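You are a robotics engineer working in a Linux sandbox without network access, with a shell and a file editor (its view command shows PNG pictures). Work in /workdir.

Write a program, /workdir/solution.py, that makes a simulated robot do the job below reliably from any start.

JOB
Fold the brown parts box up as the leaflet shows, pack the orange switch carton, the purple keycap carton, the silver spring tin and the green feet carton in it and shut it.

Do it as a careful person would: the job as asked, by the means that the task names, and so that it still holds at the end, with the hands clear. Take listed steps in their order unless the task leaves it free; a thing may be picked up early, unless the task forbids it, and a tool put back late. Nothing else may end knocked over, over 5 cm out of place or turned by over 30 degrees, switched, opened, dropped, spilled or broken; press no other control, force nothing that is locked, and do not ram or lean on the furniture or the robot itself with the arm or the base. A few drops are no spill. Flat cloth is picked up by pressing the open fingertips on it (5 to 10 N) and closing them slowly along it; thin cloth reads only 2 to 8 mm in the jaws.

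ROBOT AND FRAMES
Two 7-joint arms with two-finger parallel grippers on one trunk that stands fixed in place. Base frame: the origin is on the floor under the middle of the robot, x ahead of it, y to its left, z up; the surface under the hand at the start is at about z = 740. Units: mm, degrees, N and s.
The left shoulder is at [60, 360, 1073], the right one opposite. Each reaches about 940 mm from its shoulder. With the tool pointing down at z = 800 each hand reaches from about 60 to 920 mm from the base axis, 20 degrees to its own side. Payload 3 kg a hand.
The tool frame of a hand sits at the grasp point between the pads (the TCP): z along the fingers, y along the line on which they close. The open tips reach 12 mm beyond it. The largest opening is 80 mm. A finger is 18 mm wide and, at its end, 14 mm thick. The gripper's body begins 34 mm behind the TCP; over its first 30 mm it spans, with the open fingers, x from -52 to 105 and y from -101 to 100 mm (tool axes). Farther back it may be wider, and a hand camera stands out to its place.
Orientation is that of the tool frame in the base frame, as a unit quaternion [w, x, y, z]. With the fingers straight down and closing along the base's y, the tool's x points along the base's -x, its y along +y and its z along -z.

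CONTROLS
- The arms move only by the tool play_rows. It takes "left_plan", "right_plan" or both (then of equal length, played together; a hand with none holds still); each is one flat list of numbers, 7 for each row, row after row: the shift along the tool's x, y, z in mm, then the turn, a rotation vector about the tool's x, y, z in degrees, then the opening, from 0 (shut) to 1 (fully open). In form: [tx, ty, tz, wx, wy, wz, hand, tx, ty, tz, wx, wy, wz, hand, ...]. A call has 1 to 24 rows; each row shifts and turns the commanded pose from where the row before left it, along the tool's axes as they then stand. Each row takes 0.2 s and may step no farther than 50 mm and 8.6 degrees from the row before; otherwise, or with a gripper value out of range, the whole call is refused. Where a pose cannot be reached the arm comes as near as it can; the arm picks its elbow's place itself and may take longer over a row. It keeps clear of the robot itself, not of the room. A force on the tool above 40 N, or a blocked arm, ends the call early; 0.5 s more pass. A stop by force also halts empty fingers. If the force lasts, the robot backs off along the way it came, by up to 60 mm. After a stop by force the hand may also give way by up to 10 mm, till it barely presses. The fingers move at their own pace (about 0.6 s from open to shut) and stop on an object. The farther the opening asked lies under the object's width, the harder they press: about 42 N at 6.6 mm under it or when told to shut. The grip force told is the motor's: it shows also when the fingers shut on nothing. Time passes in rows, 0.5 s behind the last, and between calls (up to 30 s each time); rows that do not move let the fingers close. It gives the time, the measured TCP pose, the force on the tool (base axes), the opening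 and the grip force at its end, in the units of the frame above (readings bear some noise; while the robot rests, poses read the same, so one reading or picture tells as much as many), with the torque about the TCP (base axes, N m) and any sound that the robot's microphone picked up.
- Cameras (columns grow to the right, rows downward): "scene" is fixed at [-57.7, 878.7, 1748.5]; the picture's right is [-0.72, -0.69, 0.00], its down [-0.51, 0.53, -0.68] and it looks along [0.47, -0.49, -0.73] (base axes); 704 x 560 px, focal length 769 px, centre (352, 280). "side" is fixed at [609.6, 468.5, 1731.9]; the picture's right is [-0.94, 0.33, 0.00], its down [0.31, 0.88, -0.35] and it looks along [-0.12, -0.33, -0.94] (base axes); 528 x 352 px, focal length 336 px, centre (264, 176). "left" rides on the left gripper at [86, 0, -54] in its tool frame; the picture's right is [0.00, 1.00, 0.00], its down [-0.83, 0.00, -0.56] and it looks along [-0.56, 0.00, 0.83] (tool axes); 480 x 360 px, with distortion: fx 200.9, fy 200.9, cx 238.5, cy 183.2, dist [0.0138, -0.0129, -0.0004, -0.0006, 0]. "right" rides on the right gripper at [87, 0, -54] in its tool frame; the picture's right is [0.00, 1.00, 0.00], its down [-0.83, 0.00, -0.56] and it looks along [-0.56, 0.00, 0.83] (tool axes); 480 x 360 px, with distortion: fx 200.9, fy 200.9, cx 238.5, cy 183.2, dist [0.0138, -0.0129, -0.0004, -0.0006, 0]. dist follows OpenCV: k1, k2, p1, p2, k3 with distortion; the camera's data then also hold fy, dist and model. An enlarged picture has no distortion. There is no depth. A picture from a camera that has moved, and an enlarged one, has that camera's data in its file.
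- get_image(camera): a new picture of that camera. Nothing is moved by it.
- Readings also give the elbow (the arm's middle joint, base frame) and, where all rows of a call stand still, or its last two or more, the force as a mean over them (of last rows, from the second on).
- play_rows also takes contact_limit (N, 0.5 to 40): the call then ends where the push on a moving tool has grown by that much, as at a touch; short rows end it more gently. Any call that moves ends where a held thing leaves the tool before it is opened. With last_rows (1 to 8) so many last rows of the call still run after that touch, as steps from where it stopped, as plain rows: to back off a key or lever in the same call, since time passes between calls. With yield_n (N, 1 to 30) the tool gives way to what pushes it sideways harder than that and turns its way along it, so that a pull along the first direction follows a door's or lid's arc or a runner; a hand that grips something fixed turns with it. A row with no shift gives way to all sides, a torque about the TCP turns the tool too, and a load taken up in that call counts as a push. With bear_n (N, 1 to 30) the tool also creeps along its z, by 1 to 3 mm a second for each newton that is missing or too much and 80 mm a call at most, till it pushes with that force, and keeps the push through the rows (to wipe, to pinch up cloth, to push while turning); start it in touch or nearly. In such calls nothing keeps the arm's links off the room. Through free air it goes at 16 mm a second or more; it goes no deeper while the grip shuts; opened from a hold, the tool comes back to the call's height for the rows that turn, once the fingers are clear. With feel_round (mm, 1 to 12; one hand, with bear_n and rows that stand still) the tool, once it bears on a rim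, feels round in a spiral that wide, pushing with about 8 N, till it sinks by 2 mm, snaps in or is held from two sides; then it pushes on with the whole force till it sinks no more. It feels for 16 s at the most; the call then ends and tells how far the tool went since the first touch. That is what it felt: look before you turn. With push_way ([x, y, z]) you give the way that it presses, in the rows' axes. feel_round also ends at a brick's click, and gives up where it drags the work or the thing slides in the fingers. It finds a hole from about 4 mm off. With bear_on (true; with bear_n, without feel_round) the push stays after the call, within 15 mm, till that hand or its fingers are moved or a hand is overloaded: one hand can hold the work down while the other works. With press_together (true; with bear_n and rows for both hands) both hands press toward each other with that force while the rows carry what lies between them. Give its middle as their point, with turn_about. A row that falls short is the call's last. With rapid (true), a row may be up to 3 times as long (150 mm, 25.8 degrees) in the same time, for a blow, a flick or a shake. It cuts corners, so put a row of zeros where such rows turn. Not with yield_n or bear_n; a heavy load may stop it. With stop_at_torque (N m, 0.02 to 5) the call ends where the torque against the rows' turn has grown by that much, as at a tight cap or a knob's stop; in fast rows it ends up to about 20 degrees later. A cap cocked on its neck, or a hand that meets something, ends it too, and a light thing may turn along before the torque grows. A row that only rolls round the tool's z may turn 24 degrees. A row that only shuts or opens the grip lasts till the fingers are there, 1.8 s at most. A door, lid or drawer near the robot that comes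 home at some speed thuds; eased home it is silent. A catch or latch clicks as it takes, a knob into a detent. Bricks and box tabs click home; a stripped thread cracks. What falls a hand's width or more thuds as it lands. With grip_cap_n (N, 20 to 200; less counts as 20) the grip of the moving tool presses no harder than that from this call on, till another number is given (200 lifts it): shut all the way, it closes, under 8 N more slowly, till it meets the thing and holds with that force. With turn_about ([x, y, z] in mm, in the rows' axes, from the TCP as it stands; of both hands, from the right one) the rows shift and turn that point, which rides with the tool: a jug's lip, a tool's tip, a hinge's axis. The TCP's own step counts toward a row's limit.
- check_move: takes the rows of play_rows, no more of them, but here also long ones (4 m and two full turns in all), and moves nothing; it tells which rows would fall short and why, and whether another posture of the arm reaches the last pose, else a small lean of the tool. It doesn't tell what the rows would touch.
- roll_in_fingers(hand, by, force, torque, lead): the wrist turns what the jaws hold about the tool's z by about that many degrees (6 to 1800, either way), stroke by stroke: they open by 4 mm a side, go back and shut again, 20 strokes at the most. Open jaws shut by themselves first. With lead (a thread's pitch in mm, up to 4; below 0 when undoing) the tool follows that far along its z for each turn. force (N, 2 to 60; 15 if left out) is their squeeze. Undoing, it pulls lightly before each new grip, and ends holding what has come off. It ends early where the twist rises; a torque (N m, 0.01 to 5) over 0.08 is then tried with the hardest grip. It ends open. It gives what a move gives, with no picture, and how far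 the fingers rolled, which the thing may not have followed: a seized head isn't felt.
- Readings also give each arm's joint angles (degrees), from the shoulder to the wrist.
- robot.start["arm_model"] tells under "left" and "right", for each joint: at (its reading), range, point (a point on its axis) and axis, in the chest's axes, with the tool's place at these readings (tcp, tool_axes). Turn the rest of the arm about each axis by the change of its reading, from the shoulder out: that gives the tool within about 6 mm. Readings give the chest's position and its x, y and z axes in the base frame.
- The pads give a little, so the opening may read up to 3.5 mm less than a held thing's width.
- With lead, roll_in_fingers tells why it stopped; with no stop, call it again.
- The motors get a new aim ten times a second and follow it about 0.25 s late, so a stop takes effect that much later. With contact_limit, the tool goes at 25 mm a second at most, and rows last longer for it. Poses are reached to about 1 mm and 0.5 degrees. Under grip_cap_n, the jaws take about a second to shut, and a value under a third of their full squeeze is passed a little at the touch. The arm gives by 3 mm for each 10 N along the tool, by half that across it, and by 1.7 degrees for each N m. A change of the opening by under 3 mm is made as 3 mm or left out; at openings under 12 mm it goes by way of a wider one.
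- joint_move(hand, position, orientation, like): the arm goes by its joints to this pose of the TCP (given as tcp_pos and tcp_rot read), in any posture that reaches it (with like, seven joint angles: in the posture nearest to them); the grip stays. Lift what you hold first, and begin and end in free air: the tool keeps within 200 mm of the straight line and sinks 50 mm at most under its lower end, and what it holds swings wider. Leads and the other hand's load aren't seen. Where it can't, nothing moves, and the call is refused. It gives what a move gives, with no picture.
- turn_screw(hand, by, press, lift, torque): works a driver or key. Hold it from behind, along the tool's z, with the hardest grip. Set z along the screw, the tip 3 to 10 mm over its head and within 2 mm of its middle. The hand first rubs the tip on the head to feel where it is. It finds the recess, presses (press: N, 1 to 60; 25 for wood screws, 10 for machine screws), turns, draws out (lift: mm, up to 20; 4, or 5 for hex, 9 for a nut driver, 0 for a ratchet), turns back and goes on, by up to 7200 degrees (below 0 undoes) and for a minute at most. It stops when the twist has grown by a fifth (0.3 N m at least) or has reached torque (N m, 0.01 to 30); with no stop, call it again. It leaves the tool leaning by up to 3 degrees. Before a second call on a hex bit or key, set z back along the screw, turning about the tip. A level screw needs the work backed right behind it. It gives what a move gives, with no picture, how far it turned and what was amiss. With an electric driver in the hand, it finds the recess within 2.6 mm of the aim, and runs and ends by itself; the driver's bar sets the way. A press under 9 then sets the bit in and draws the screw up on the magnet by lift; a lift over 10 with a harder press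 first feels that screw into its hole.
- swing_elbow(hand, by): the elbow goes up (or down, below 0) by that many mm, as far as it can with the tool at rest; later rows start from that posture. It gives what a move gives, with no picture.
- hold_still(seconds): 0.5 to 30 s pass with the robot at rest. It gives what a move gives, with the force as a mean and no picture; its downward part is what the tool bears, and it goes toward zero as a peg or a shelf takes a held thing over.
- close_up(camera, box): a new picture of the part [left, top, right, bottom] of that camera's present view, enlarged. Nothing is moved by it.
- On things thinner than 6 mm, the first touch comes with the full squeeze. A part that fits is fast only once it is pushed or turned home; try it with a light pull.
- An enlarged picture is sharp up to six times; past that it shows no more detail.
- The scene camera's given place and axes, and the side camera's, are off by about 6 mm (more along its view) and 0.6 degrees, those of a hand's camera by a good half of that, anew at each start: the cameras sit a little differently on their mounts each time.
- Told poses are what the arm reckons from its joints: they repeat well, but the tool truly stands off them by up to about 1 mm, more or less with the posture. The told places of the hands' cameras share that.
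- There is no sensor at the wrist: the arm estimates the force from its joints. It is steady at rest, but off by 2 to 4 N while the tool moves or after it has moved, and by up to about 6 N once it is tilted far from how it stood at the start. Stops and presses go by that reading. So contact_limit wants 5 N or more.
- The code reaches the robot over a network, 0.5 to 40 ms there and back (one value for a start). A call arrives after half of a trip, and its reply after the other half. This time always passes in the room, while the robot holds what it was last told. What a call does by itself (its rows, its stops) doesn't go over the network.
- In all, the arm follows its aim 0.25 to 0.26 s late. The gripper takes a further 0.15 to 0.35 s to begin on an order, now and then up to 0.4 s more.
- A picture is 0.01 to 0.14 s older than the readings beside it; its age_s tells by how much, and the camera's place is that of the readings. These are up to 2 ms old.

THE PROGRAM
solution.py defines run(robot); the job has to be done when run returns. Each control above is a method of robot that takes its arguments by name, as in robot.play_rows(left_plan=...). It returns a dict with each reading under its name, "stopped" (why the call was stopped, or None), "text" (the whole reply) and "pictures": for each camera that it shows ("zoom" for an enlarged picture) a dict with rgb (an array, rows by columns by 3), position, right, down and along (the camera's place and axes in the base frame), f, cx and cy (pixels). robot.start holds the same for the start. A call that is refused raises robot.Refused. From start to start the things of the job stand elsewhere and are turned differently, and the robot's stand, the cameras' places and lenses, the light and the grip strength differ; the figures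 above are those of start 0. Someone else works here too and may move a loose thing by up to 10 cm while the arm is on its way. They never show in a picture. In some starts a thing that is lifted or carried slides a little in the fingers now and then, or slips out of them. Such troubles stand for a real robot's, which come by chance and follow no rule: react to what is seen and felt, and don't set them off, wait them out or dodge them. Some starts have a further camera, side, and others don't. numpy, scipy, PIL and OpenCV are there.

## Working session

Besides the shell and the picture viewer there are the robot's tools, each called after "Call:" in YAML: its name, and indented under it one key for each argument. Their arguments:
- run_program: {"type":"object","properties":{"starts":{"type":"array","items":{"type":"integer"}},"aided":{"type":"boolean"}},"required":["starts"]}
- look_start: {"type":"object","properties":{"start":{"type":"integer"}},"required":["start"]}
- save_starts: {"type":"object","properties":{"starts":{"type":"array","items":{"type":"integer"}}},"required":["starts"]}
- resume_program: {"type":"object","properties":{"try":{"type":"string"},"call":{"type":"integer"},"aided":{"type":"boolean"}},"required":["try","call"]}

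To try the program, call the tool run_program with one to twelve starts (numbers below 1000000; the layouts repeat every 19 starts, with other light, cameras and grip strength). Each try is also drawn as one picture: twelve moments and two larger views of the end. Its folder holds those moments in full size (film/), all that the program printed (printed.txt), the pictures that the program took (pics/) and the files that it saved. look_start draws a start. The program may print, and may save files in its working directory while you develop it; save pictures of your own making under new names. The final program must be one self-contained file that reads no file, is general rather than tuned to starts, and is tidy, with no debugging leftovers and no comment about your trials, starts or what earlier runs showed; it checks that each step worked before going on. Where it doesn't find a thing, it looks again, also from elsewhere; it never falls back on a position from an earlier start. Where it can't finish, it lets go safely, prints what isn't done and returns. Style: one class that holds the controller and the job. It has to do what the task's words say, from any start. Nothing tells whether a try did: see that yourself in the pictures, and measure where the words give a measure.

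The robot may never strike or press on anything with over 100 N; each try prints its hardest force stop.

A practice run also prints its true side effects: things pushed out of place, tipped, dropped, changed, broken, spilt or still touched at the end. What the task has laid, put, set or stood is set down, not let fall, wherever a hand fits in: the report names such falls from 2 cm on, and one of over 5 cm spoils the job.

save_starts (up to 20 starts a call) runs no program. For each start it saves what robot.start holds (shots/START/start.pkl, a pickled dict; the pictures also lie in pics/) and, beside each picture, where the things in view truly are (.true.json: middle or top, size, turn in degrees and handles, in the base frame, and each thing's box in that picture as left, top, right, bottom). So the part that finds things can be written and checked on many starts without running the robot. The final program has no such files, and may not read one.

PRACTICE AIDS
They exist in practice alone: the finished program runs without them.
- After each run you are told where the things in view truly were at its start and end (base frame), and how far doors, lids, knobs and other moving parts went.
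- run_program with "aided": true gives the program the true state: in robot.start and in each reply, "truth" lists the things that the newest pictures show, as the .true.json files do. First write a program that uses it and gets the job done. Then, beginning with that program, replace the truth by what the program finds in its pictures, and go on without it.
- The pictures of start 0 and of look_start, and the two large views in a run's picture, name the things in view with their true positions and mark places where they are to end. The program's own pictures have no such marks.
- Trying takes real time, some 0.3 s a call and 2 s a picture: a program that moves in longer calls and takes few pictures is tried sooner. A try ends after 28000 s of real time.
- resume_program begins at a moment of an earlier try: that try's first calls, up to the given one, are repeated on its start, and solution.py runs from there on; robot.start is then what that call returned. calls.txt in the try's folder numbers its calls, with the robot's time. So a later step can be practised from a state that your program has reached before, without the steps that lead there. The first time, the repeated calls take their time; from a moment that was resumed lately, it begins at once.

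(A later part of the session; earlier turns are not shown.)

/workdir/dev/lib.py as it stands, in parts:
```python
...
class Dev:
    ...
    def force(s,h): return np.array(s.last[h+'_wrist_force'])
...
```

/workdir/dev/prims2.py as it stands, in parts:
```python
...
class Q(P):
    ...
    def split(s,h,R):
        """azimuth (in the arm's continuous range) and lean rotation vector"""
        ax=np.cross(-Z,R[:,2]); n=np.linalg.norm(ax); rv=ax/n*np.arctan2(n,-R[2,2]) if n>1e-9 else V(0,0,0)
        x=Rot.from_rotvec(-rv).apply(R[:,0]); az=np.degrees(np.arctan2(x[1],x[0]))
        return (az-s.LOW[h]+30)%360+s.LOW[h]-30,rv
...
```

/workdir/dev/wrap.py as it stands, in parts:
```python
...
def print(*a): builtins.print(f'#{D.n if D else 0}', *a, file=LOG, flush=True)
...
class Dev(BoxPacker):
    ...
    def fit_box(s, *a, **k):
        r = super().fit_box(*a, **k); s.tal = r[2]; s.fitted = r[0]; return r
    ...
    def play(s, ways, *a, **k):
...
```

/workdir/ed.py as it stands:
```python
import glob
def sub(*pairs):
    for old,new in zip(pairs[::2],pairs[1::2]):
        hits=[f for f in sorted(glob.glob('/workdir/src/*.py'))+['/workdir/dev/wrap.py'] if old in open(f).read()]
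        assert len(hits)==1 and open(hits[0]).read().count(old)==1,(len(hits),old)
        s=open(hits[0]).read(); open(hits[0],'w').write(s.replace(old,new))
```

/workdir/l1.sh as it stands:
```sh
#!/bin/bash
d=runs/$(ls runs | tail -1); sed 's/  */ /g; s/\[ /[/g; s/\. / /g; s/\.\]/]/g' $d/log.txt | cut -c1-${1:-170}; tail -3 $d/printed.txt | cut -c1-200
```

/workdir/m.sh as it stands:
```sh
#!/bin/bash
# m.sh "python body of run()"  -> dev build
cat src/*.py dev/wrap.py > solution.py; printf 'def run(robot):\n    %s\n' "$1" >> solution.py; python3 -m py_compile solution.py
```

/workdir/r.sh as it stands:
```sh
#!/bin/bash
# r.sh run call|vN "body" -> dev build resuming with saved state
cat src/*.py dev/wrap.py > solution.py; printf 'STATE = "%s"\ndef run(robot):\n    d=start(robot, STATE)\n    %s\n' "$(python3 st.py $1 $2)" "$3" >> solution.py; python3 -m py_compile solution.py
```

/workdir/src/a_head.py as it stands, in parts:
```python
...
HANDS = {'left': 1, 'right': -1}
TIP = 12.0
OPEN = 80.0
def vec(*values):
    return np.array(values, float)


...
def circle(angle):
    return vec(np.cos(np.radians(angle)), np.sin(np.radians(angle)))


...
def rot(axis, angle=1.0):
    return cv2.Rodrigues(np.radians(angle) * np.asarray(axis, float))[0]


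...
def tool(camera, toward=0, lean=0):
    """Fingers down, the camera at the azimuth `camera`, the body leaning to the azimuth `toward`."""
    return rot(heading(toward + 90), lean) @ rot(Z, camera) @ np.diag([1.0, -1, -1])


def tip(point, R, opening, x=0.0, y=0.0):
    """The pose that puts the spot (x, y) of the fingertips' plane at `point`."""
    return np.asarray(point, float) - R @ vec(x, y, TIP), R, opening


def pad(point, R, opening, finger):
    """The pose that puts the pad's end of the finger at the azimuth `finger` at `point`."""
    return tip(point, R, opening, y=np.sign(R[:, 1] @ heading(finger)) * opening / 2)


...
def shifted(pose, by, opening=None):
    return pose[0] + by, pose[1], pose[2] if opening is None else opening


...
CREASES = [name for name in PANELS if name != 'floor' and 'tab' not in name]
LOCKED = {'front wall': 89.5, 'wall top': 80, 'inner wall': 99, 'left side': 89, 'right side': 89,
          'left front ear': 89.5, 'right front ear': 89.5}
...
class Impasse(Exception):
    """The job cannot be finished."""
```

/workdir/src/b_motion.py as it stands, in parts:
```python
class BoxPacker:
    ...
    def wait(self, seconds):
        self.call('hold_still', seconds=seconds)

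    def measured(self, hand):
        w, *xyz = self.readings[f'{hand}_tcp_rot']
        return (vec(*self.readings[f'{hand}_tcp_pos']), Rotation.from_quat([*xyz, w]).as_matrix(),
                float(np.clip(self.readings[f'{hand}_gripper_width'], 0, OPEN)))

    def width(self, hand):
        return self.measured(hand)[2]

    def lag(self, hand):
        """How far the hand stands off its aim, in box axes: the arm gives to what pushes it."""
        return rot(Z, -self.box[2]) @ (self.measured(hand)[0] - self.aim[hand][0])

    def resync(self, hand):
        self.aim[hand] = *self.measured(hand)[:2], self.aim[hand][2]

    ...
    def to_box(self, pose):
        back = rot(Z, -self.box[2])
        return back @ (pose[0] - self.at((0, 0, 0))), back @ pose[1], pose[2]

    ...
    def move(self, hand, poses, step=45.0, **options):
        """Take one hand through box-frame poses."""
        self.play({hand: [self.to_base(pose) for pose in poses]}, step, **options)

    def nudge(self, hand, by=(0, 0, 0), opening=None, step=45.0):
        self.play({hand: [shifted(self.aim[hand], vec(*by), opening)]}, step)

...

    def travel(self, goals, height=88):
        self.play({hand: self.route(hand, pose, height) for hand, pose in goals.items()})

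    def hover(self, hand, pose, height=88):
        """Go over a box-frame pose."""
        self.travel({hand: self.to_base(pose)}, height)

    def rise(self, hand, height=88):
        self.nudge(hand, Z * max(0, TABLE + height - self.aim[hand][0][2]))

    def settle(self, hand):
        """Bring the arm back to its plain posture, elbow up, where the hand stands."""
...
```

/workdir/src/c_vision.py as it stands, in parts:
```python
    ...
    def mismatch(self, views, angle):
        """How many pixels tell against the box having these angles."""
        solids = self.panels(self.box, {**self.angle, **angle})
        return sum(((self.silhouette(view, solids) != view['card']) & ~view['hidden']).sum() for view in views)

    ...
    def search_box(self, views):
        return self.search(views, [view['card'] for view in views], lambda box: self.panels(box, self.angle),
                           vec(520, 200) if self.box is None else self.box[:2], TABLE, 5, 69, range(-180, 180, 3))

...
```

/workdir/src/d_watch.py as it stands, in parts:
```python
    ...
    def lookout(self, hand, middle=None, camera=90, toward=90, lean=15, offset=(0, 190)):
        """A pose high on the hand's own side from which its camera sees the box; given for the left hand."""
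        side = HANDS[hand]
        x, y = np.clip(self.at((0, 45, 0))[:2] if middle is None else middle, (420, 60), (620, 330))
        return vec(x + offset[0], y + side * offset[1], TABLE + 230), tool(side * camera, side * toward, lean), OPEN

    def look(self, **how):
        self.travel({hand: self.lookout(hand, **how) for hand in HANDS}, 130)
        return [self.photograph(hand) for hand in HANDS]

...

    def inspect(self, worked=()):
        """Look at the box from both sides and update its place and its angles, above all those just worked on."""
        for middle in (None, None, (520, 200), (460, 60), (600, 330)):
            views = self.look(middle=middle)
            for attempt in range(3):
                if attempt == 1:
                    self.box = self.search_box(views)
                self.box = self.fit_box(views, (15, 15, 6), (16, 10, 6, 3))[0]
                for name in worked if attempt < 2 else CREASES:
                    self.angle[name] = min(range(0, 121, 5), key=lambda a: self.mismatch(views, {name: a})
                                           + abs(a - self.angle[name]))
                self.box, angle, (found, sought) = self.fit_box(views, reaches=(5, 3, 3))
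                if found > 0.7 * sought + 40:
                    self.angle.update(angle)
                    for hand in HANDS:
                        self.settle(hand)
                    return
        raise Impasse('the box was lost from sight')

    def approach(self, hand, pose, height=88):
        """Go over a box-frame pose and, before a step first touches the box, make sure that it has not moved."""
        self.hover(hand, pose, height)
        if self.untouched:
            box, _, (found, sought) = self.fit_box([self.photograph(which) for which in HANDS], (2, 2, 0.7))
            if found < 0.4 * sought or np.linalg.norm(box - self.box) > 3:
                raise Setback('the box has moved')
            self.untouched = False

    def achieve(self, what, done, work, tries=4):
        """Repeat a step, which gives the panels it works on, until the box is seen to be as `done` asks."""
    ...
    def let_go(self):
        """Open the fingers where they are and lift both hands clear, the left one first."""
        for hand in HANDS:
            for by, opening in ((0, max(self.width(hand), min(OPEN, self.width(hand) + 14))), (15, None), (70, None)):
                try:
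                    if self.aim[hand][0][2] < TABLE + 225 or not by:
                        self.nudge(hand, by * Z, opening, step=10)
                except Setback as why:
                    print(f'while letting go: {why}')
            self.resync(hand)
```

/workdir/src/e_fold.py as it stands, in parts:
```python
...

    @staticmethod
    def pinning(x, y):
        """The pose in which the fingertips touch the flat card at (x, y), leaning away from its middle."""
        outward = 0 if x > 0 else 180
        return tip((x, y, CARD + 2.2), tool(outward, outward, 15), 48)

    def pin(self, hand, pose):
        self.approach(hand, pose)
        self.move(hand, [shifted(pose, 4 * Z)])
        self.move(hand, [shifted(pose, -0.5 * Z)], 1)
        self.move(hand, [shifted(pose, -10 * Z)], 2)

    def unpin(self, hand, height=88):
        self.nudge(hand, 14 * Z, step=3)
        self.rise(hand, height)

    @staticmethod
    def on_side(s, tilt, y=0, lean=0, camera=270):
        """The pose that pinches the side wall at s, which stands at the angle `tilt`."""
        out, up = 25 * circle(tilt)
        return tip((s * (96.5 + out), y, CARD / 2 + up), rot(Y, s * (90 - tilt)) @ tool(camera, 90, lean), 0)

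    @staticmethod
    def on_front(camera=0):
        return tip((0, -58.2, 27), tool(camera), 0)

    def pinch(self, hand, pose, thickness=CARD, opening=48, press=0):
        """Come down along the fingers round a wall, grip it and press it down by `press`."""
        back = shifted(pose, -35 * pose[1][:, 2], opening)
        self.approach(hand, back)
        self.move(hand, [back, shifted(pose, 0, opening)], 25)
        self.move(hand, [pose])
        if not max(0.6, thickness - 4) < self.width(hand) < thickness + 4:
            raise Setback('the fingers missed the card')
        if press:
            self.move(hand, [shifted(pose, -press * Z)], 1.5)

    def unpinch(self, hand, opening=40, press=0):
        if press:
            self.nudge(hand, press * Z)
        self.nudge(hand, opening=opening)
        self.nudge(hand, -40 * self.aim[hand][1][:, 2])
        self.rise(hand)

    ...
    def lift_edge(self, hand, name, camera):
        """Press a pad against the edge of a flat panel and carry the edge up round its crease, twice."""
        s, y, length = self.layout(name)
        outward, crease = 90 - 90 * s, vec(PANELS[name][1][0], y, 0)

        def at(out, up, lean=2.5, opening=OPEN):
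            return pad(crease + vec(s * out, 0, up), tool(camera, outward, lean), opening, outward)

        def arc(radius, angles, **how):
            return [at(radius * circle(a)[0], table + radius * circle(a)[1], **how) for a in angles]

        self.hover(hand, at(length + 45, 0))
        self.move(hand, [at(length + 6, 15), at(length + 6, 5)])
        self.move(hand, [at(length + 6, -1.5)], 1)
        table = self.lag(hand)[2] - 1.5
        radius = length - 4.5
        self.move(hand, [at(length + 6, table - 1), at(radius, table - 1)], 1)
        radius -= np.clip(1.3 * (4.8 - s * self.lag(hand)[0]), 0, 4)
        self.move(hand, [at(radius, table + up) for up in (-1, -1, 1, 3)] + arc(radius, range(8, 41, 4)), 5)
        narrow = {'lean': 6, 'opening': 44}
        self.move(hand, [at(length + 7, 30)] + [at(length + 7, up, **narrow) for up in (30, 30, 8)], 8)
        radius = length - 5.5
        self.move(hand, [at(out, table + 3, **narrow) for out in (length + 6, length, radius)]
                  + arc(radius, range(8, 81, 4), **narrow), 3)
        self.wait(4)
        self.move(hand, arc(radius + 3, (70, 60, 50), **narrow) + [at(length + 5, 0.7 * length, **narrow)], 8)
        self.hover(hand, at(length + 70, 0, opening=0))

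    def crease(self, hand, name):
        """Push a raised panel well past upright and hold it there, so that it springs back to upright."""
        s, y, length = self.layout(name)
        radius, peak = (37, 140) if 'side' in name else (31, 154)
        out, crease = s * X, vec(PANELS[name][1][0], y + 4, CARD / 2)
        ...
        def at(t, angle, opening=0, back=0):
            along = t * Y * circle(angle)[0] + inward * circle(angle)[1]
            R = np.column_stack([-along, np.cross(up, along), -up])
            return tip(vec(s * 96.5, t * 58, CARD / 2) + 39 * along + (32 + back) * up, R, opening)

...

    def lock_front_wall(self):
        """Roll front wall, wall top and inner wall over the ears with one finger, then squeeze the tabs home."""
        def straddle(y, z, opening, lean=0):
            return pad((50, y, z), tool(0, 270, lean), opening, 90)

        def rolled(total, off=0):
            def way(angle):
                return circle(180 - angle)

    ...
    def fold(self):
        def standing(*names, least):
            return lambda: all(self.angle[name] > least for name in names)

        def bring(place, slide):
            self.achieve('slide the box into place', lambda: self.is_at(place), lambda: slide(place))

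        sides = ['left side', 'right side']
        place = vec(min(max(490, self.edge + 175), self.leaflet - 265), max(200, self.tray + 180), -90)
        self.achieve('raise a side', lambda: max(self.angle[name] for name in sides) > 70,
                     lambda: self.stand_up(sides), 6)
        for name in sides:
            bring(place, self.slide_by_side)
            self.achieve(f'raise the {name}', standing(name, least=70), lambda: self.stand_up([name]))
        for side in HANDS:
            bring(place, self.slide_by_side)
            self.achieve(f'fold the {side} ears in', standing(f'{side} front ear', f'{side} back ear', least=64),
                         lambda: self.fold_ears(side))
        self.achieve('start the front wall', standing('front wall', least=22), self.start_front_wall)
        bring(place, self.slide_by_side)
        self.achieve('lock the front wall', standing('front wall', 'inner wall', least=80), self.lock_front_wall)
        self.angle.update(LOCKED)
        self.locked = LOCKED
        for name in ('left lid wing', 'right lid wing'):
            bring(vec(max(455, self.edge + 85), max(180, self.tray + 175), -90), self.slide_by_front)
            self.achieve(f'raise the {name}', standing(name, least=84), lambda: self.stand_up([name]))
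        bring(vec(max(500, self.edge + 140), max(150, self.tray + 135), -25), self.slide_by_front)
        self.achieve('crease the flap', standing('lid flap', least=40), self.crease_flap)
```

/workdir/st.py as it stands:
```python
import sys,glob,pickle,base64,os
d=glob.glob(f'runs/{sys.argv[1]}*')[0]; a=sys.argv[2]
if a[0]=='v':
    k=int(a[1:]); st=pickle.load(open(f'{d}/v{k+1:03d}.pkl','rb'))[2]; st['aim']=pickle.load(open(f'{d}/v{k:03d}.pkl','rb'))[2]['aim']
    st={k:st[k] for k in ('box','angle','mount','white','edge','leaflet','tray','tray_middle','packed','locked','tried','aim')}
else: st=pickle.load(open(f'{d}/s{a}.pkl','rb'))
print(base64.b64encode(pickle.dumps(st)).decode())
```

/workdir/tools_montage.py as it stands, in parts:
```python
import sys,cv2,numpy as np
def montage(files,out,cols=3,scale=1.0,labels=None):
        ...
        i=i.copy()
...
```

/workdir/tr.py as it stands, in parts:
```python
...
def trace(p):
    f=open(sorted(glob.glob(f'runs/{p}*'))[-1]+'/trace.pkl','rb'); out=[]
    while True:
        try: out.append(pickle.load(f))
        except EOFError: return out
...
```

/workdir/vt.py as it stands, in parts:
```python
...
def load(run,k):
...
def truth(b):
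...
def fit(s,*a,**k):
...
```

Call:
resume_program:
  try: "068_start15"
  call: 15

```text
start 15: the program ran to its end; ended at 60 s after 18 calls; force stops 0; side effects: parts box is still touched; picture: runs/080_start15/film.png
truly, at the start (base frame, mm): brown parts box middle [456.0, 42.0, 741.0], turned -15.0 degrees; orange switch carton middle [457.0, -306.0, 754.0], turned 79.0 degrees; brown parts box inside top [457.0, 44.0, 743.0], turned -15.0 degrees; purple keycap carton middle [553.0, -231.0, 753.0], turned 72.0 degrees; silver spring tin middle [529.0, -328.0, 753.0], turned 76.0 degrees; green feet carton middle [480.0, -208.0, 753.0], turned 82.0 degrees; brown parts box left side middle [339.0, 74.0, 741.0], turned to 0.0 degrees (shut 90.0, open 0.0); blue order tray middle [504.0, -271.0, 746.0], turned 76.0 degrees; brown parts box front wall middle [433.0, -41.0, 741.0], turned to -0.0 degrees (shut 90.0, open 0.0); brown parts box left front ear middle [316.0, -10.0, 741.0], turned to -0.0 degrees (shut 90.0, open 0.0); brown parts box back wall middle [479.0, 125.0, 741.0], turned to -0.0 degrees (shut 90.0, open 0.0); brown parts box wall top middle [426.0, -68.0, 741.0], turned to -0.0 degrees (shut 90.0, open 0.0); teal t-shirt middle [479.0, -636.0, 786.0], its own corners (two of the hem, then the upper outer ends) [[578.0, -679.0, 742.0], [545.0, -660.0, 741.0], [576.0, -596.0, 770.0], [575.0, -610.0, 744.0]], the middle of its top edge [420.0, -615.0, 819.0], 12% lying open; brown parts box left back ear middle [362.0, 157.0, 741.0], turned to 0.0 degrees (shut 90.0, open 0.0); brown parts box inner wall middle [419.0, -94.0, 741.0], turned to -0.0 degrees (shut 90.0, open 0.0); brown parts box right side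 middle [573.0, 10.0, 741.0], turned to 0.0 degrees (shut 90.0, open 0.0)
truly, at the end (base frame, mm): brown parts box middle [461.0, 42.0, 741.0], turned -15.0 degrees; orange switch carton middle [457.0, -306.0, 754.0], turned 79.0 degrees; brown parts box inside top [461.0, 44.0, 743.0], turned -15.0 degrees; purple keycap carton middle [553.0, -231.0, 753.0], turned 72.0 degrees; silver spring tin middle [529.0, -328.0, 753.0], turned 76.0 degrees; green feet carton middle [480.0, -208.0, 753.0], turned 82.0 degrees; brown parts box right side middle [578.0, 10.0, 742.0], turned to 0.4 degrees (shut 90.0, open 0.0); brown parts box right back ear middle [600.0, 93.0, 742.0], turned to 0.1 degrees (shut 90.0, open 0.0); brown parts box right front ear middle [554.0, -74.0, 742.0], turned to 0.0 degrees (shut 90.0, open 0.0); brown parts box back wall middle [484.0, 125.0, 741.0], turned to 0.0 degrees (shut 90.0, open 0.0); brown parts box front wall middle [438.0, -41.0, 742.0], turned to 0.0 degrees (shut 90.0, open 0.0); brown parts box wall top middle [430.0, -68.0, 742.0], turned to -0.0 degrees (shut 90.0, open 0.0); brown parts box left side middle [344.0, 74.0, 746.0], turned to 11.2 degrees (shut 90.0, open 0.0); brown parts box inner wall middle [423.0, -94.0, 742.0], turned to -0.0 degrees (shut 90.0, open 0.0); brown parts box left front ear middle [321.0, -10.0, 746.0], turned to -0.0 degrees (shut 90.0, open 0.0); brown parts box left back ear middle [367.0, 157.0, 746.0], turned to 0.1 degrees (shut 90.0, open 0.0)
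truly, parts that move: brown parts box left side turns from 90 (shut) to 0 (open) degrees: 0 at the start, 0 to 32.8 on the way, 11.2 at the end; brown parts box front wall turns from 90 (shut) to 0 (open) degrees: -0 at the start, -0 to -0 on the way, 0 at the end; brown parts box left front ear turns from 90 (shut) to 0 (open) degrees: -0 at the start, -0 to -0 on the way, -0 at the end; brown parts box back wall turns from 90 (shut) to 0 (open) degrees: -0 at the start, -0 to 0.1 on the way, 0 at the end; brown parts box wall top turns from 90 (shut) to 0 (open) degrees: -0 at the start, -0 to -0 on the way, -0 at the end; brown parts box left back ear turns from 90 (shut) to 0 (open) degrees: 0 at the start, 0 to 0.1 on the way, 0.1 at the end; brown parts box inner wall turns from 90 (shut) to 0 (open) degrees: -0 at the start, -0 to -0 on the way, -0 at the end; brown parts box right side turns from 90 (shut) to 0 (open) degrees: 0 at the start, 0 to 0.4 on the way, 0.4 at the end
```

```bash
cd /workdir; python3 tr.py 080 12 16; python3 tr.py 080 14 15 t | grep -v '^right_\|^chest'
```

```text
#12 lift_edge l13 [-88 0 29] lag[-3.8 0.4 -0.1] w80.0 F[-12 2 3]
#13 lift_edge l11 [-131 -0 10] lag[-0.4 -0.1 0.2] w44.1 F[0 1 0]
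#14 lift_edge l24 [-108 -0 31] lag[-0.3 0.9 0.2] w44.1 F[-0 1 -0]
#15 lift_edge l20 [-82 -0 46] lag[-12 -0 -3.4] w44.1 F[-0 1 0]
#16 wait hold_still
#14 lift_edge l24 [-108 -0 31] lag[-0.3 0.9 0.2] w44.1 F[-0 1 -0]
time: 46.7
left_tcp_pos: [349.5, 71.2, 782.9]
left_tcp_rot: [0.039, 0.795, 0.605, 0.031]
left_wrist_force: [0.0, 1.3, -0.5]
left_ft_torque: [-0.18, 0.09, -0.16]
left_gripper_width: 44.1
left_grip_force: 0.1
left_joint angles: [2.5, 22.1, 31.7, 149.2, -64.9, 14.4, -10.0]
left_elbow: [242.1, 308.9, 1339.0]
left joints allow a turn about the tool's z of: [200.0, -230.0]
#15 lift_edge l20 [-82 -0 46] lag[-12 -0 -3.4] w44.1 F[-0 1 0]
time: 51.3
left_tcp_pos: [362.9, 66.6, 794.2]
left_tcp_rot: [0.039, 0.795, 0.605, 0.031]
left_wrist_force: [0.0, 0.8, 0.3]
left_ft_torque: [-0.23, 0.01, -0.03]
left_gripper_width: 44.1
left_grip_force: 0.1
left_joint angles: [-0.4, 21.2, 34.9, 148.5, -59.2, 15.9, -15.7]
left_elbow: [237.1, 313.9, 1342.9]
left joints allow a turn about the tool's z of: [0.0, -10.0]
```

```bash
cd /workdir
python3 - <<'EOF'
from ed import sub
# travel resync + force helper
sub("""    def travel(self, goals, height=88):
""","""    def travel(self, goals, height=88):
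        \"\"\"Take hands that stand in free air over base-frame poses.\"\"\"
        for hand in goals:
            if np.linalg.norm(self.measured(hand)[0] - self.aim[hand][0]) > 2.5:
                self.resync(hand)
""")
sub("""    def resync(self, hand):""","""    def force(self, hand):
        return rot(Z, -self.box[2]) @ vec(*self.readings[f'{hand}_wrist_force'])

    def resync(self, hand):""")
sub("""        self.move(hand, [shifted(pose, -0.5 * Z)], 1)
        self.move(hand, [shifted(pose, -10 * Z)], 2)

    def unpin(self, hand, height=88):
        self.nudge(hand, 14 * Z, step=3)
""","""        free = self.force(hand)[2]
        self.move(hand, [shifted(pose, -0.5 * Z)], 1)
        self.move(hand, [shifted(pose, -9 * Z)], 2)
        push = max(self.force(hand)[2] - free, 10)
        self.nudge(hand, -Z * np.clip(9 * (25 / push - 1), 0, 5), step=2)

    def unpin(self, hand, height=88):
        self.nudge(hand, (self.lag(hand)[2] + 5) * Z, step=3)
""")
sub("""        radius = length - 5.5
        self.move(hand, [at(out, table + 3, **narrow) for out in (length + 6, length, radius)]
                  + arc(radius, range(8, 81, 4), **narrow), 3)
        self.wait(4)
        self.move(hand, arc(radius + 3, (70, 60, 50), **narrow) + [at(length + 5, 0.7 * length, **narrow)], 8)
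""","""        radius = length - 5.5
        self.move(hand, [at(length + 6, table + 3, **narrow)], 3)
        for _ in range(4):
            self.move(hand, [at(radius, table + 3, **narrow)], 2)
            if s * self.lag(hand)[0] > 1.2:
                break
            self.box[:2] = self.at(-2 * s * X)[:2]
        self.move(hand, arc(radius, range(8, 81, 4), **narrow), 3)
        self.wait(4)
        self.move(hand, arc(radius + 3, (70, 60, 50), **narrow) + [at(length + 5, 0.7 * length, **narrow)], 8)
""")
sub("np.linalg.norm(box - self.box) > 3:","np.linalg.norm(box - self.box) > 4.5:")
sub("""            for by, opening in ((0, max(self.width(hand), min(OPEN, self.width(hand) + 14))), (15, None), (70, None)):
""","""            wide = min(OPEN, self.width(hand) + 14) if self.locked else OPEN
            for by, opening in ((0, wide), (15, None), (70, None)):
""")
s=open('src/e_fold.py').read()
a=s.index("    def lock_front_wall(self):"); b=s.index("    @staticmethod\n    def on_lid")
s=s[:a]+'''    @staticmethod
    def astride(y, z, opening, lean=0):
        """The pose with a finger on each side of the front wall and the inner pad's end at (y, z)."""
        return pad((50, y, z), tool(0, 270, lean), opening, 90)

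    def rolling(self, total, off=0, wall=None, opening=None):
        """The pose in which a pad bears on the inner wall when the three front creases add up to `total`."""
        def way(angle):
            return circle(180 - angle)

        wall = wall or np.interp(total, [28, 60, 100, 130, 150], [28, 48, 70, 84, 89])
        radius = np.interp(total, [28, 60, 100, 130, 160, 190, 215, 270], [26, 33, 36, 32, 31, 34, 39, 41])
        lean, normal = np.interp(total, [190, 250], [25, 0]), -way(total + 90)
        y, z = (vec(-61.5, 1.5) + 49.3 * way(wall) + 6.7 * way((wall + total) / 2) + radius * way(total)
                + normal * (off + 1.5 + max(0, -13.5 * circle(lean) @ normal)))
        return self.astride(y, z, opening or (48 if total < 190 else min(48, (y + 65) / circle(lean)[0])), lean)

    def lock_front_wall(self):
        """Roll front wall, wall top and inner wall over the ears with one finger, then press the tabs home."""
        wall = max(self.angle['front wall'], 20)
        bent = int(np.clip(wall + self.angle['wall top'] + self.angle['inner wall'], 40, 240))
        if bent < 55:
            entry = [self.astride(y, 32, 48, 25) for y in (-180, -160)]
        else:
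            entry = [self.rolling(bent, off, wall, 68) for off in (25, 12, 3)]
        self.pinch('left', self.on_side(-1, 88, y=10, lean=30), press=3)
        self.approach('right', entry[0], 88 if bent < 55 else 100)
        self.angle.update(LOCKED)
        self.clicks = 0
        self.move('right', entry, 45 if bent < 55 else 10)
        self.move('right', [self.rolling(total) for total in range(bent, 246, 5)], 5, may_lose=True)
        for spot in ((-40, 9, 26), (-43, 6, 22)):
            self.move('right', [self.astride(*spot)] * 4, 3, may_lose=True)
        self.press_tabs()
        if self.clicks:
            self.locked = LOCKED
            self.move('right', [self.astride(-44, 14, 28)], 4, may_lose=True)
        else:
            self.move('right', [self.rolling(total, 12, opening=OPEN) for total in range(245, 184, -15)], 8, True)
        self.unpinch('left', press=3)
        self.hover('left', self.to_box(self.lookout('left')))
        self.rise('right')

    def press_tabs(self):
        """Squeeze the double wall upright, then bear on its top while the inner finger alone holds its foot out."""
        for depth in (0, 2, 4):
            self.move('right', [self.astride(-58, 4, 0)] * 4, 3, may_lose=True)
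            middle = -58 + self.lag('right')[1]
            for out, z, opening in ((0, 3, 26), (0, 10, 26), (7, 10, 26), (7, 1 - depth, 26), (7, 1 - depth, 13),
                                    (7, -3 - depth, 13), (7, 10, 26)):
                if self.clicks:
                    return
                self.move('right', [tip((50, middle - out, z), tool(0), opening)] * 3, 3, may_lose=True)

'''+s[b:]
s=s.replace("""        self.achieve('lock the front wall', standing('front wall', 'inner wall', least=80), self.lock_front_wall)
        self.angle.update(LOCKED)
        self.locked = LOCKED
""","""        self.achieve('lock the front wall', lambda: self.locked, self.lock_front_wall)
""").replace("range(245, 184, -15)], 8, True)","range(245, 184, -15)], 8,\n                      may_lose=True)")
open('src/e_fold.py','w').write(s)
s=open('src/d_watch.py').read()
a=s.index("    def inspect(self, worked=()):"); b=s.index("    def approach(")
s=s[:a]+'''    def read_box(self, views, unsure):
        """Fit the box with the `unsure` angles as expected and as searched for; keep the better fit if it is good."""
        self.box = self.fit_box(views, (15, 15, 6), (16, 10, 6, 3))[0]
        expected = dict(self.angle)
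        fits = [(*self.fit_box(views, reaches=(5, 3, 3)), expected, -20)]
        for name in unsure:
            self.angle[name] = min(range(0, 121, 5), key=lambda a: self.mismatch(views, {name: a})
                                   + abs(a - expected[name]))
        fits.append((*self.fit_box(views, reaches=(5, 3, 3)), self.angle, 0))
        box, refined, (found, sought), angle, _ = max(fits, key=lambda fit: 2 * fit[2][0] - fit[2][1] + fit[4])
        good = found > 0.7 * sought + 40
        self.box, self.angle = box, {**angle, **refined} if good else expected
        return good

    def inspect(self, worked=()):
        """Look at the box from both sides and update its place and its angles, above all those just worked on."""
        loose = [name for name in CREASES if name not in self.locked]
        for middle in (None, None, (520, 200), (460, 60), (600, 330)):
            try:
                views = self.look(middle=middle)
                for attempt, unsure in enumerate((worked, worked, loose)):
                    if attempt == 1:
                        self.box = self.search_box(views)
                    if self.read_box(views, [name for name in unsure if name in loose]):
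                        for hand in HANDS:
                            self.settle(hand)
                        return
            except Setback as why:
                print(f'looking at the box: {why}')
                self.let_go()
        raise Impasse('the box was lost from sight')

'''+s[b:]
open('src/d_watch.py','w').write(s)
EOF
cat > tmp/t1.py <<'EOF'
exec(open('vt.py').read())
def test(run,k):
    b,v1=load(run,k-1); _,v2=load(run,k); T=truth(_)
    before=load(run,k-2)[0].angle
    worked=[n for n in CREASES if abs(b.angle[n]-before[n])>3 and n not in b.locked]
    t=time.time(); ok=b.read_box([v1,v2],worked)
    print(run,k,ok,b.box-T[0],[(''.join(w[0] for w in n.split()),round(b.angle[n]),round(T[1].get(n,-1))) for n in worked],round(time.time()-t,1))
for k in (12,16,24,28,32,36,48,52,60): test((68,15),k)
for k in (12,16,44,48): test((68,1),k)
EOF
python3 tmp/t1.py
```

```text
(68, 15) 12 True [-0.4  0.1  0.3] [('ls', 10, 0)] 0.3
(68, 15) 16 True [-1.2 -0.4  0.2] [('rs', 82, 81)] 0.3
(68, 15) 24 True [-1.2  0.5  0. ] [('ls', 82, 82)] 0.3
(68, 15) 28 True [-2.3 -1.3  0.1] [('lfe', 86, 85), ('lbe', 84, 86)] 0.4
(68, 15) 32 True [-1.3 -1.  -0. ] [('rfe', 85, 84), ('rbe', 85, 86)] 0.4
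(68, 15) 36 True [-1.6 -1.7  0. ] [('fw', 31, 0)] 0.3
(68, 15) 48 True [-1.1 -1.4  0. ] [('llw', 96, 91)] 0.3
(68, 15) 52 True [-0.8 -0.2 -0.1] [('rlw', 94, 90)] 0.3
(68, 15) 60 True [-1.3 -0.5 -0.1] [('bw', 9, 0), ('l', 9, 9), ('lf', 60, 60)] 0.4
(68, 1) 12 True [-0.6 -1.5  0.7] [('ls', 13, 13)] 0.2
(68, 1) 16 True [ 0.7 -2.   0.6] [('rs', 81, 82)] 0.2
(68, 1) 44 True [-0.6 -2.2  0.3] [('fw', 53, 31), ('wt', 54, 51), ('iw', 60, 63), ('ls', 86, 84), ('lfe', 90, 85), ('rs', 85, 84), ('rfe', 90, 85)] 0.8
(68, 1) 48 True [-0.6 -2.4  0.3] [('fw', 42, 52), ('wt', 58, 52), ('iw', 55, 60), ('rs', 80, 83)] 0.6
```

```bash
cd /workdir; ./r.sh 068_start1 v44 "verb(('front wall','wall top','inner wall'),('right','left')); d.achieve('lock', lambda: d.locked, d.lock_front_wall, 2)"
```

```text
(no output)
```

Call:
resume_program:
  try: "068_start1"
  call: 273
  aided: true

```text
start 1: the program ran to its end; ended at 500 s after 0 calls; force stops 0; side effects: none; picture: runs/081_start1/film.png
truly, at the start (base frame, mm): brown parts box middle [487.0, 188.0, 741.0], turned 44.0 degrees; orange switch carton middle [433.0, -98.0, 754.0], turned -7.0 degrees; brown parts box inside top [486.0, 189.0, 743.0], turned 44.0 degrees; purple keycap carton middle [514.0, -189.0, 753.0], turned -14.0 degrees; silver spring tin middle [415.0, -172.0, 753.0], turned -10.0 degrees; green feet carton middle [532.0, -115.0, 753.0], turned -4.0 degrees; brown parts box right side middle [574.0, 272.0, 741.0], turned to 0.0 degrees (shut 90.0, open 0.0); brown parts box right front ear middle [635.0, 209.0, 741.0], turned to -0.0 degrees (shut 90.0, open 0.0); blue order tray middle [471.0, -143.0, 746.0], turned -10.0 degrees; brown parts box right back ear middle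 [514.0, 333.0, 741.0], turned to 0.0 degrees (shut 90.0, open 0.0); brown parts box front wall middle [547.0, 126.0, 741.0], turned to -0.0 degrees (shut 90.0, open 0.0); brown parts box wall top middle [567.0, 106.0, 741.0], turned to -0.0 degrees (shut 90.0, open 0.0); brown parts box inner wall middle [586.0, 86.0, 741.0], turned to -0.0 degrees (shut 90.0, open 0.0); brown parts box back wall middle [427.0, 250.0, 741.0], turned to -0.0 degrees (shut 90.0, open 0.0); brown parts box right lid wing middle [447.0, 386.0, 741.0], turned to 0.0 degrees (shut 90.0, open 0.0); brown parts box lid middle [371.0, 308.0, 741.0], turned to -0.0 degrees (shut 90.0, open 0.0)
truly, at the end (base frame, mm): brown parts box middle [488.0, 163.0, 742.0], turned -83.0 degrees; orange switch carton middle [433.0, -98.0, 754.0], turned -7.0 degrees; brown parts box inside top [490.0, 163.0, 743.0], turned -83.0 degrees; purple keycap carton middle [514.0, -189.0, 753.0], turned -14.0 degrees; silver spring tin middle [415.0, -172.0, 753.0], turned -10.0 degrees; green feet carton middle [532.0, -115.0, 753.0], turned -4.0 degrees; brown parts box right side middle [499.0, 65.0, 766.0], turned to 84.2 degrees (shut 90.0, open 0.0); brown parts box right back ear middle [556.0, 99.0, 769.0], turned to 85.2 degrees (shut 90.0, open 0.0); brown parts box right front ear middle [436.0, 87.0, 769.0], turned to 85.0 degrees (shut 90.0, open 0.0); brown parts box left side middle [477.0, 261.0, 766.0], turned to 84.1 degrees (shut 90.0, open 0.0); brown parts box left back ear middle [540.0, 241.0, 769.0], turned to 84.6 degrees (shut 90.0, open 0.0); brown parts box inner wall middle [421.0, 155.0, 793.0], turned to 62.8 degrees (shut 90.0, open 0.0); brown parts box left lid wing middle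 [644.0, 292.0, 742.0], turned to 0.4 degrees (shut 90.0, open 0.0); brown parts box right lid wing middle [670.0, 73.0, 742.0], turned to 0.2 degrees (shut 90.0, open 0.0); brown parts box wall top middle [397.0, 153.0, 783.0], turned to 50.8 degrees (shut 90.0, open 0.0); blue order tray middle [471.0, -143.0, 746.0], turned -10.0 degrees
truly, parts that move: brown parts box right side turns from 90 (shut) to 0 (open) degrees: 0 at the start, 0 to 139.5 on the way, 84.2 at the end; brown parts box right front ear turns from 90 (shut) to 0 (open) degrees: -0 at the start, -10.2 to 144.2 on the way, 85 at the end; brown parts box right back ear turns from 90 (shut) to 0 (open) degrees: 0 at the start, -10.2 to 146.2 on the way, 85.2 at the end; brown parts box front wall turns from 90 (shut) to 0 (open) degrees: -0 at the start, -0 to 91.1 on the way, 87.7 at the end; brown parts box wall top turns from 90 (shut) to 0 (open) degrees: -0 at the start, -0 to 93.7 on the way, 50.8 at the end; brown parts box inner wall turns from 90 (shut) to 0 (open) degrees: -0 at the start, -0 to 110.3 on the way, 62.8 at the end; brown parts box back wall turns from 90 (shut) to 0 (open) degrees: -0 at the start, -1 to 0.8 on the way, 0.8 at the end; brown parts box right lid wing turns from 90 (shut) to 0 (open) degrees: 0 at the start, 0 to 0.3 on the way, 0.2 at the end
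```

```bash
cd /workdir; ./l1.sh | head -40
```

```text
(no output)
```

```bash
cd /workdir; sed -i "s|d=glob.glob(f'runs/{sys.argv\[1\]}\*')\[0\]|d=sorted(glob.glob(f'runs/{sys.argv[1]}*'))[0]|" st.py; sed -i "s|sorted(glob.glob(f'runs/{p}\*'))\[-1\]|sorted(glob.glob(f'runs/{p}*'))[0]|" tr.py; ./r.sh 068_start1 v44 "verb(('front wall','wall top','inner wall'),('right','left')); d.achieve('lock', lambda: d.locked, d.lock_front_wall, 2)"
```

```text
(no output)
```

Call:
resume_program:
  try: "068_start1"
  call: 273
  aided: true

```text
start 1: the program ran to its end; ended at 536 s after 65 calls; force stops 0; side effects: none; picture: runs/082_start1/film.png
truly, at the start (base frame, mm): brown parts box middle [487.0, 188.0, 741.0], turned 44.0 degrees; orange switch carton middle [433.0, -98.0, 754.0], turned -7.0 degrees; brown parts box inside top [486.0, 189.0, 743.0], turned 44.0 degrees; purple keycap carton middle [514.0, -189.0, 753.0], turned -14.0 degrees; silver spring tin middle [415.0, -172.0, 753.0], turned -10.0 degrees; green feet carton middle [532.0, -115.0, 753.0], turned -4.0 degrees; brown parts box right side middle [574.0, 272.0, 741.0], turned to 0.0 degrees (shut 90.0, open 0.0); brown parts box right front ear middle [635.0, 209.0, 741.0], turned to -0.0 degrees (shut 90.0, open 0.0); blue order tray middle [471.0, -143.0, 746.0], turned -10.0 degrees; brown parts box right back ear middle [514.0, 333.0, 741.0], turned to 0.0 degrees (shut 90.0, open 0.0); brown parts box front wall middle [547.0, 126.0, 741.0], turned to -0.0 degrees (shut 90.0, open 0.0); brown parts box wall top middle [567.0, 106.0, 741.0], turned to -0.0 degrees (shut 90.0, open 0.0); brown parts box inner wall middle [586.0, 86.0, 741.0], turned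 to -0.0 degrees (shut 90.0, open 0.0); brown parts box back wall middle [427.0, 250.0, 741.0], turned to -0.0 degrees (shut 90.0, open 0.0); brown parts box right lid wing middle [447.0, 386.0, 741.0], turned to 0.0 degrees (shut 90.0, open 0.0); brown parts box lid middle [371.0, 308.0, 741.0], turned to -0.0 degrees (shut 90.0, open 0.0)
truly, at the end (base frame, mm): brown parts box middle [490.0, 162.0, 742.0], turned -83.0 degrees; orange switch carton middle [433.0, -98.0, 754.0], turned -7.0 degrees; brown parts box inside top [492.0, 162.0, 743.0], turned -83.0 degrees; purple keycap carton middle [514.0, -189.0, 753.0], turned -14.0 degrees; silver spring tin middle [415.0, -172.0, 753.0], turned -10.0 degrees; green feet carton middle [532.0, -115.0, 753.0], turned -4.0 degrees; brown parts box right side middle [502.0, 65.0, 766.0], turned to 88.8 degrees (shut 90.0, open 0.0); brown parts box left side middle [477.0, 258.0, 766.0], turned to 88.7 degrees (shut 90.0, open 0.0); brown parts box left back ear middle [541.0, 238.0, 767.0], turned to 84.6 degrees (shut 90.0, open 0.0); brown parts box right back ear middle [559.0, 100.0, 767.0], turned to 85.2 degrees (shut 90.0, open 0.0); brown parts box left lid wing middle [644.0, 292.0, 742.0], turned to 0.4 degrees (shut 90.0, open 0.0); blue order tray middle [471.0, -143.0, 746.0], turned -10.0 degrees; brown parts box wall top middle [432.0, 154.0, 791.0], turned to 80.1 degrees (shut 90.0, open 0.0); brown parts box right lid wing middle [673.0, 74.0, 742.0], turned to 0.2 degrees (shut 90.0, open 0.0); brown parts box inner wall middle [436.0, 155.0, 768.0], turned to 99.0 degrees (shut 90.0, open 0.0); brown parts box front wall middle [429.0, 154.0, 766.0], turned to 89.5 degrees (shut 90.0, open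 0.0)
truly, parts that move: brown parts box right side turns from 90 (shut) to 0 (open) degrees: 0 at the start, 0 to 88.8 on the way, 88.8 at the end; brown parts box right front ear turns from 90 (shut) to 0 (open) degrees: -0 at the start, -0 to 89.7 on the way, 89.6 at the end; brown parts box right back ear turns from 90 (shut) to 0 (open) degrees: 0 at the start, 0 to 85.2 on the way, 85.2 at the end; brown parts box front wall turns from 90 (shut) to 0 (open) degrees: -0 at the start, -0 to 90.1 on the way, 89.5 at the end; brown parts box wall top turns from 90 (shut) to 0 (open) degrees: -0 at the start, -0 to 80.1 on the way, 80.1 at the end; brown parts box inner wall turns from 90 (shut) to 0 (open) degrees: -0 at the start, -0 to 109.1 on the way, 99 at the end; brown parts box back wall turns from 90 (shut) to 0 (open) degrees: -0 at the start, -0.2 to 0.1 on the way, 0 at the end; brown parts box right lid wing turns from 90 (shut) to 0 (open) degrees: 0 at the start, 0 to 0.2 on the way, 0.2 at the end
```

```bash
cd /workdir; ./l1.sh | head -40
```

```text
#1 l [-98.4 27.5 77.6] lag [0.4 -0.2 -0.5] 47.6 fw=51.7 wt=50.8 iw=62.8 tab -43.89 58.99
#2 KEY [('taken', '')]
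#4 l [-97.4 10 26.5] lag [-0.3 -0.2 -0.2] 47.6 fw=51.7 wt=50.8 iw=62.8 tab -43.89 58.99
#5 l [-97.4 10 26.5] lag [-0.3 -0.2 -0.1] 2.4 fw=51.5 wt=50.8 iw=62.7 tab -44.11 59.13
#6 l [-97.4 10 23.5] lag [-0.3 -0.1 2.8] 2.4 fw=51.4 wt=50.8 iw=62.7 tab -44.21 59.16
#6 pinch l 2.4 [-0.3 -0.1 2.8]
#7 r [50 -93.5 89.1] lag [0.5 0.1 -0.1] 67.6 fw=51.3 wt=50.8 iw=62.7 tab -44.31 59.19
#8 r [50 -88.9 44.2] lag [0.1 -0 0.4] 67.6 fw=51.3 wt=50.8 iw=62.7 tab -44.31 59.19
#9 r [50 -50.7 16.7] lag [0.5 0.3 0.1] 29.2 fw=87.6 wt=65.1 iw=90.1 tab -35.53 10.87
#10 r [50 -53 9] lag [0.2 0.1 0.3] 26.4 fw=88.5 wt=73.3 iw=90.8 tab -41.98 6.79
#11 r [50 -54 6] lag [0.3 1.3 1.6] 22.4 fw=88.7 wt=75.1 iw=91.6 tab -44.01 5.92
#12 r [50 -58 4] lag [-0.1 1 4.2] 8.8 fw=89.9 wt=71.0 iw=109.1 tab -55.25 4.69
#13 HEARD click, click
#13 r [50 -57 3] lag [0.2 0.8 4 ] 26.0 fw=90.1 wt=80.0 iw=99.0 tab -54.06 3.66
#14 r [50 -58 14] lag [0.6 0.1 -0.3] 28.8 fw=89.5 wt=80.1 iw=99.0 tab -54.16 3.72
#15 l [-97.4 10 26.5] lag [-0.3 0.1 -0.3] 2.4 fw=89.5 wt=80.1 iw=99.0 tab -54.16 3.72
#16 l [-97.4 10 26.5] lag [-0.3 0.1 -0.3] 39.6 fw=89.5 wt=80.1 iw=99.0 tab -54.16 3.72
#17 l [-98.6 30 61.1] lag [-0.7 -0.1 -0.2] 39.6 fw=89.5 wt=80.1 iw=99.0 tab -54.16 3.72
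#18 l [-98.6 30 77.6] lag [-0.6 -0.4 -0.3] 39.6 fw=89.5 wt=80.1 iw=99.0 tab -54.16 3.72
#19 l [-185.4 68.8 218.4] lag [-0 -0.2 -0.1] 79.6 fw=89.5 wt=80.1 iw=99.0 tab -54.16 3.72
#20 r [50 -58 76] lag [0.3 0.4 -0.4] 28.8 fw=89.5 wt=80.1 iw=99.0 tab -54.16 3.72
#21 l [-185.4 68.8 218.4] lag [-0 -0.2 -0.2] 79.6 wt=80.1 iw=99.0 
#21 r [185.4 21.2 218.4] lag [-0.5 0.2 0.1] 79.6 wt=80.1 iw=99.0 
#25 v4 lock [489,159,-82] fw=52/90 wt=80 iw=99 ls=89 lfe=90 lbe=85 rs=89 rbe=85
```

```bash
cd /workdir; python3 - <<'EOF'
from ed import sub
sub("""            self.move('right', [self.astride(-44, 14, 28)], 4, may_lose=True)
""","""            self.nudge('right', (-5 - self.to_box(self.aim['right'])[0][2] + TIP) * Z, 26, 2, may_lose=True)
            self.move('right', [self.astride(-44, 14, 28)], 4, may_lose=True)
""")
sub("""    def nudge(self, hand, by=(0, 0, 0), opening=None, step=45.0):
        self.play({hand: [shifted(self.aim[hand], vec(*by), opening)]}, step)""",
"""    def nudge(self, hand, by=(0, 0, 0), opening=None, step=45.0, **options):
        self.play({hand: [shifted(self.aim[hand], vec(*by), opening)]}, step, **options)""")
sub("""            self.nudge('right', (-5 - self.to_box(self.aim['right'])[0][2] + TIP) * Z, 26, 2, may_lose=True)
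""","""            self.nudge('right', (self.lag('right')[2] - 12) * Z, 26, 2, may_lose=True)
""")
sub("'joints allow' not in k and 'mean' not in k","'joints allow' not in k and 'mean' not in k and k != 'taken'")
EOF
./m.sh "start(robot).do_job()"
```

```text
(no output)
```

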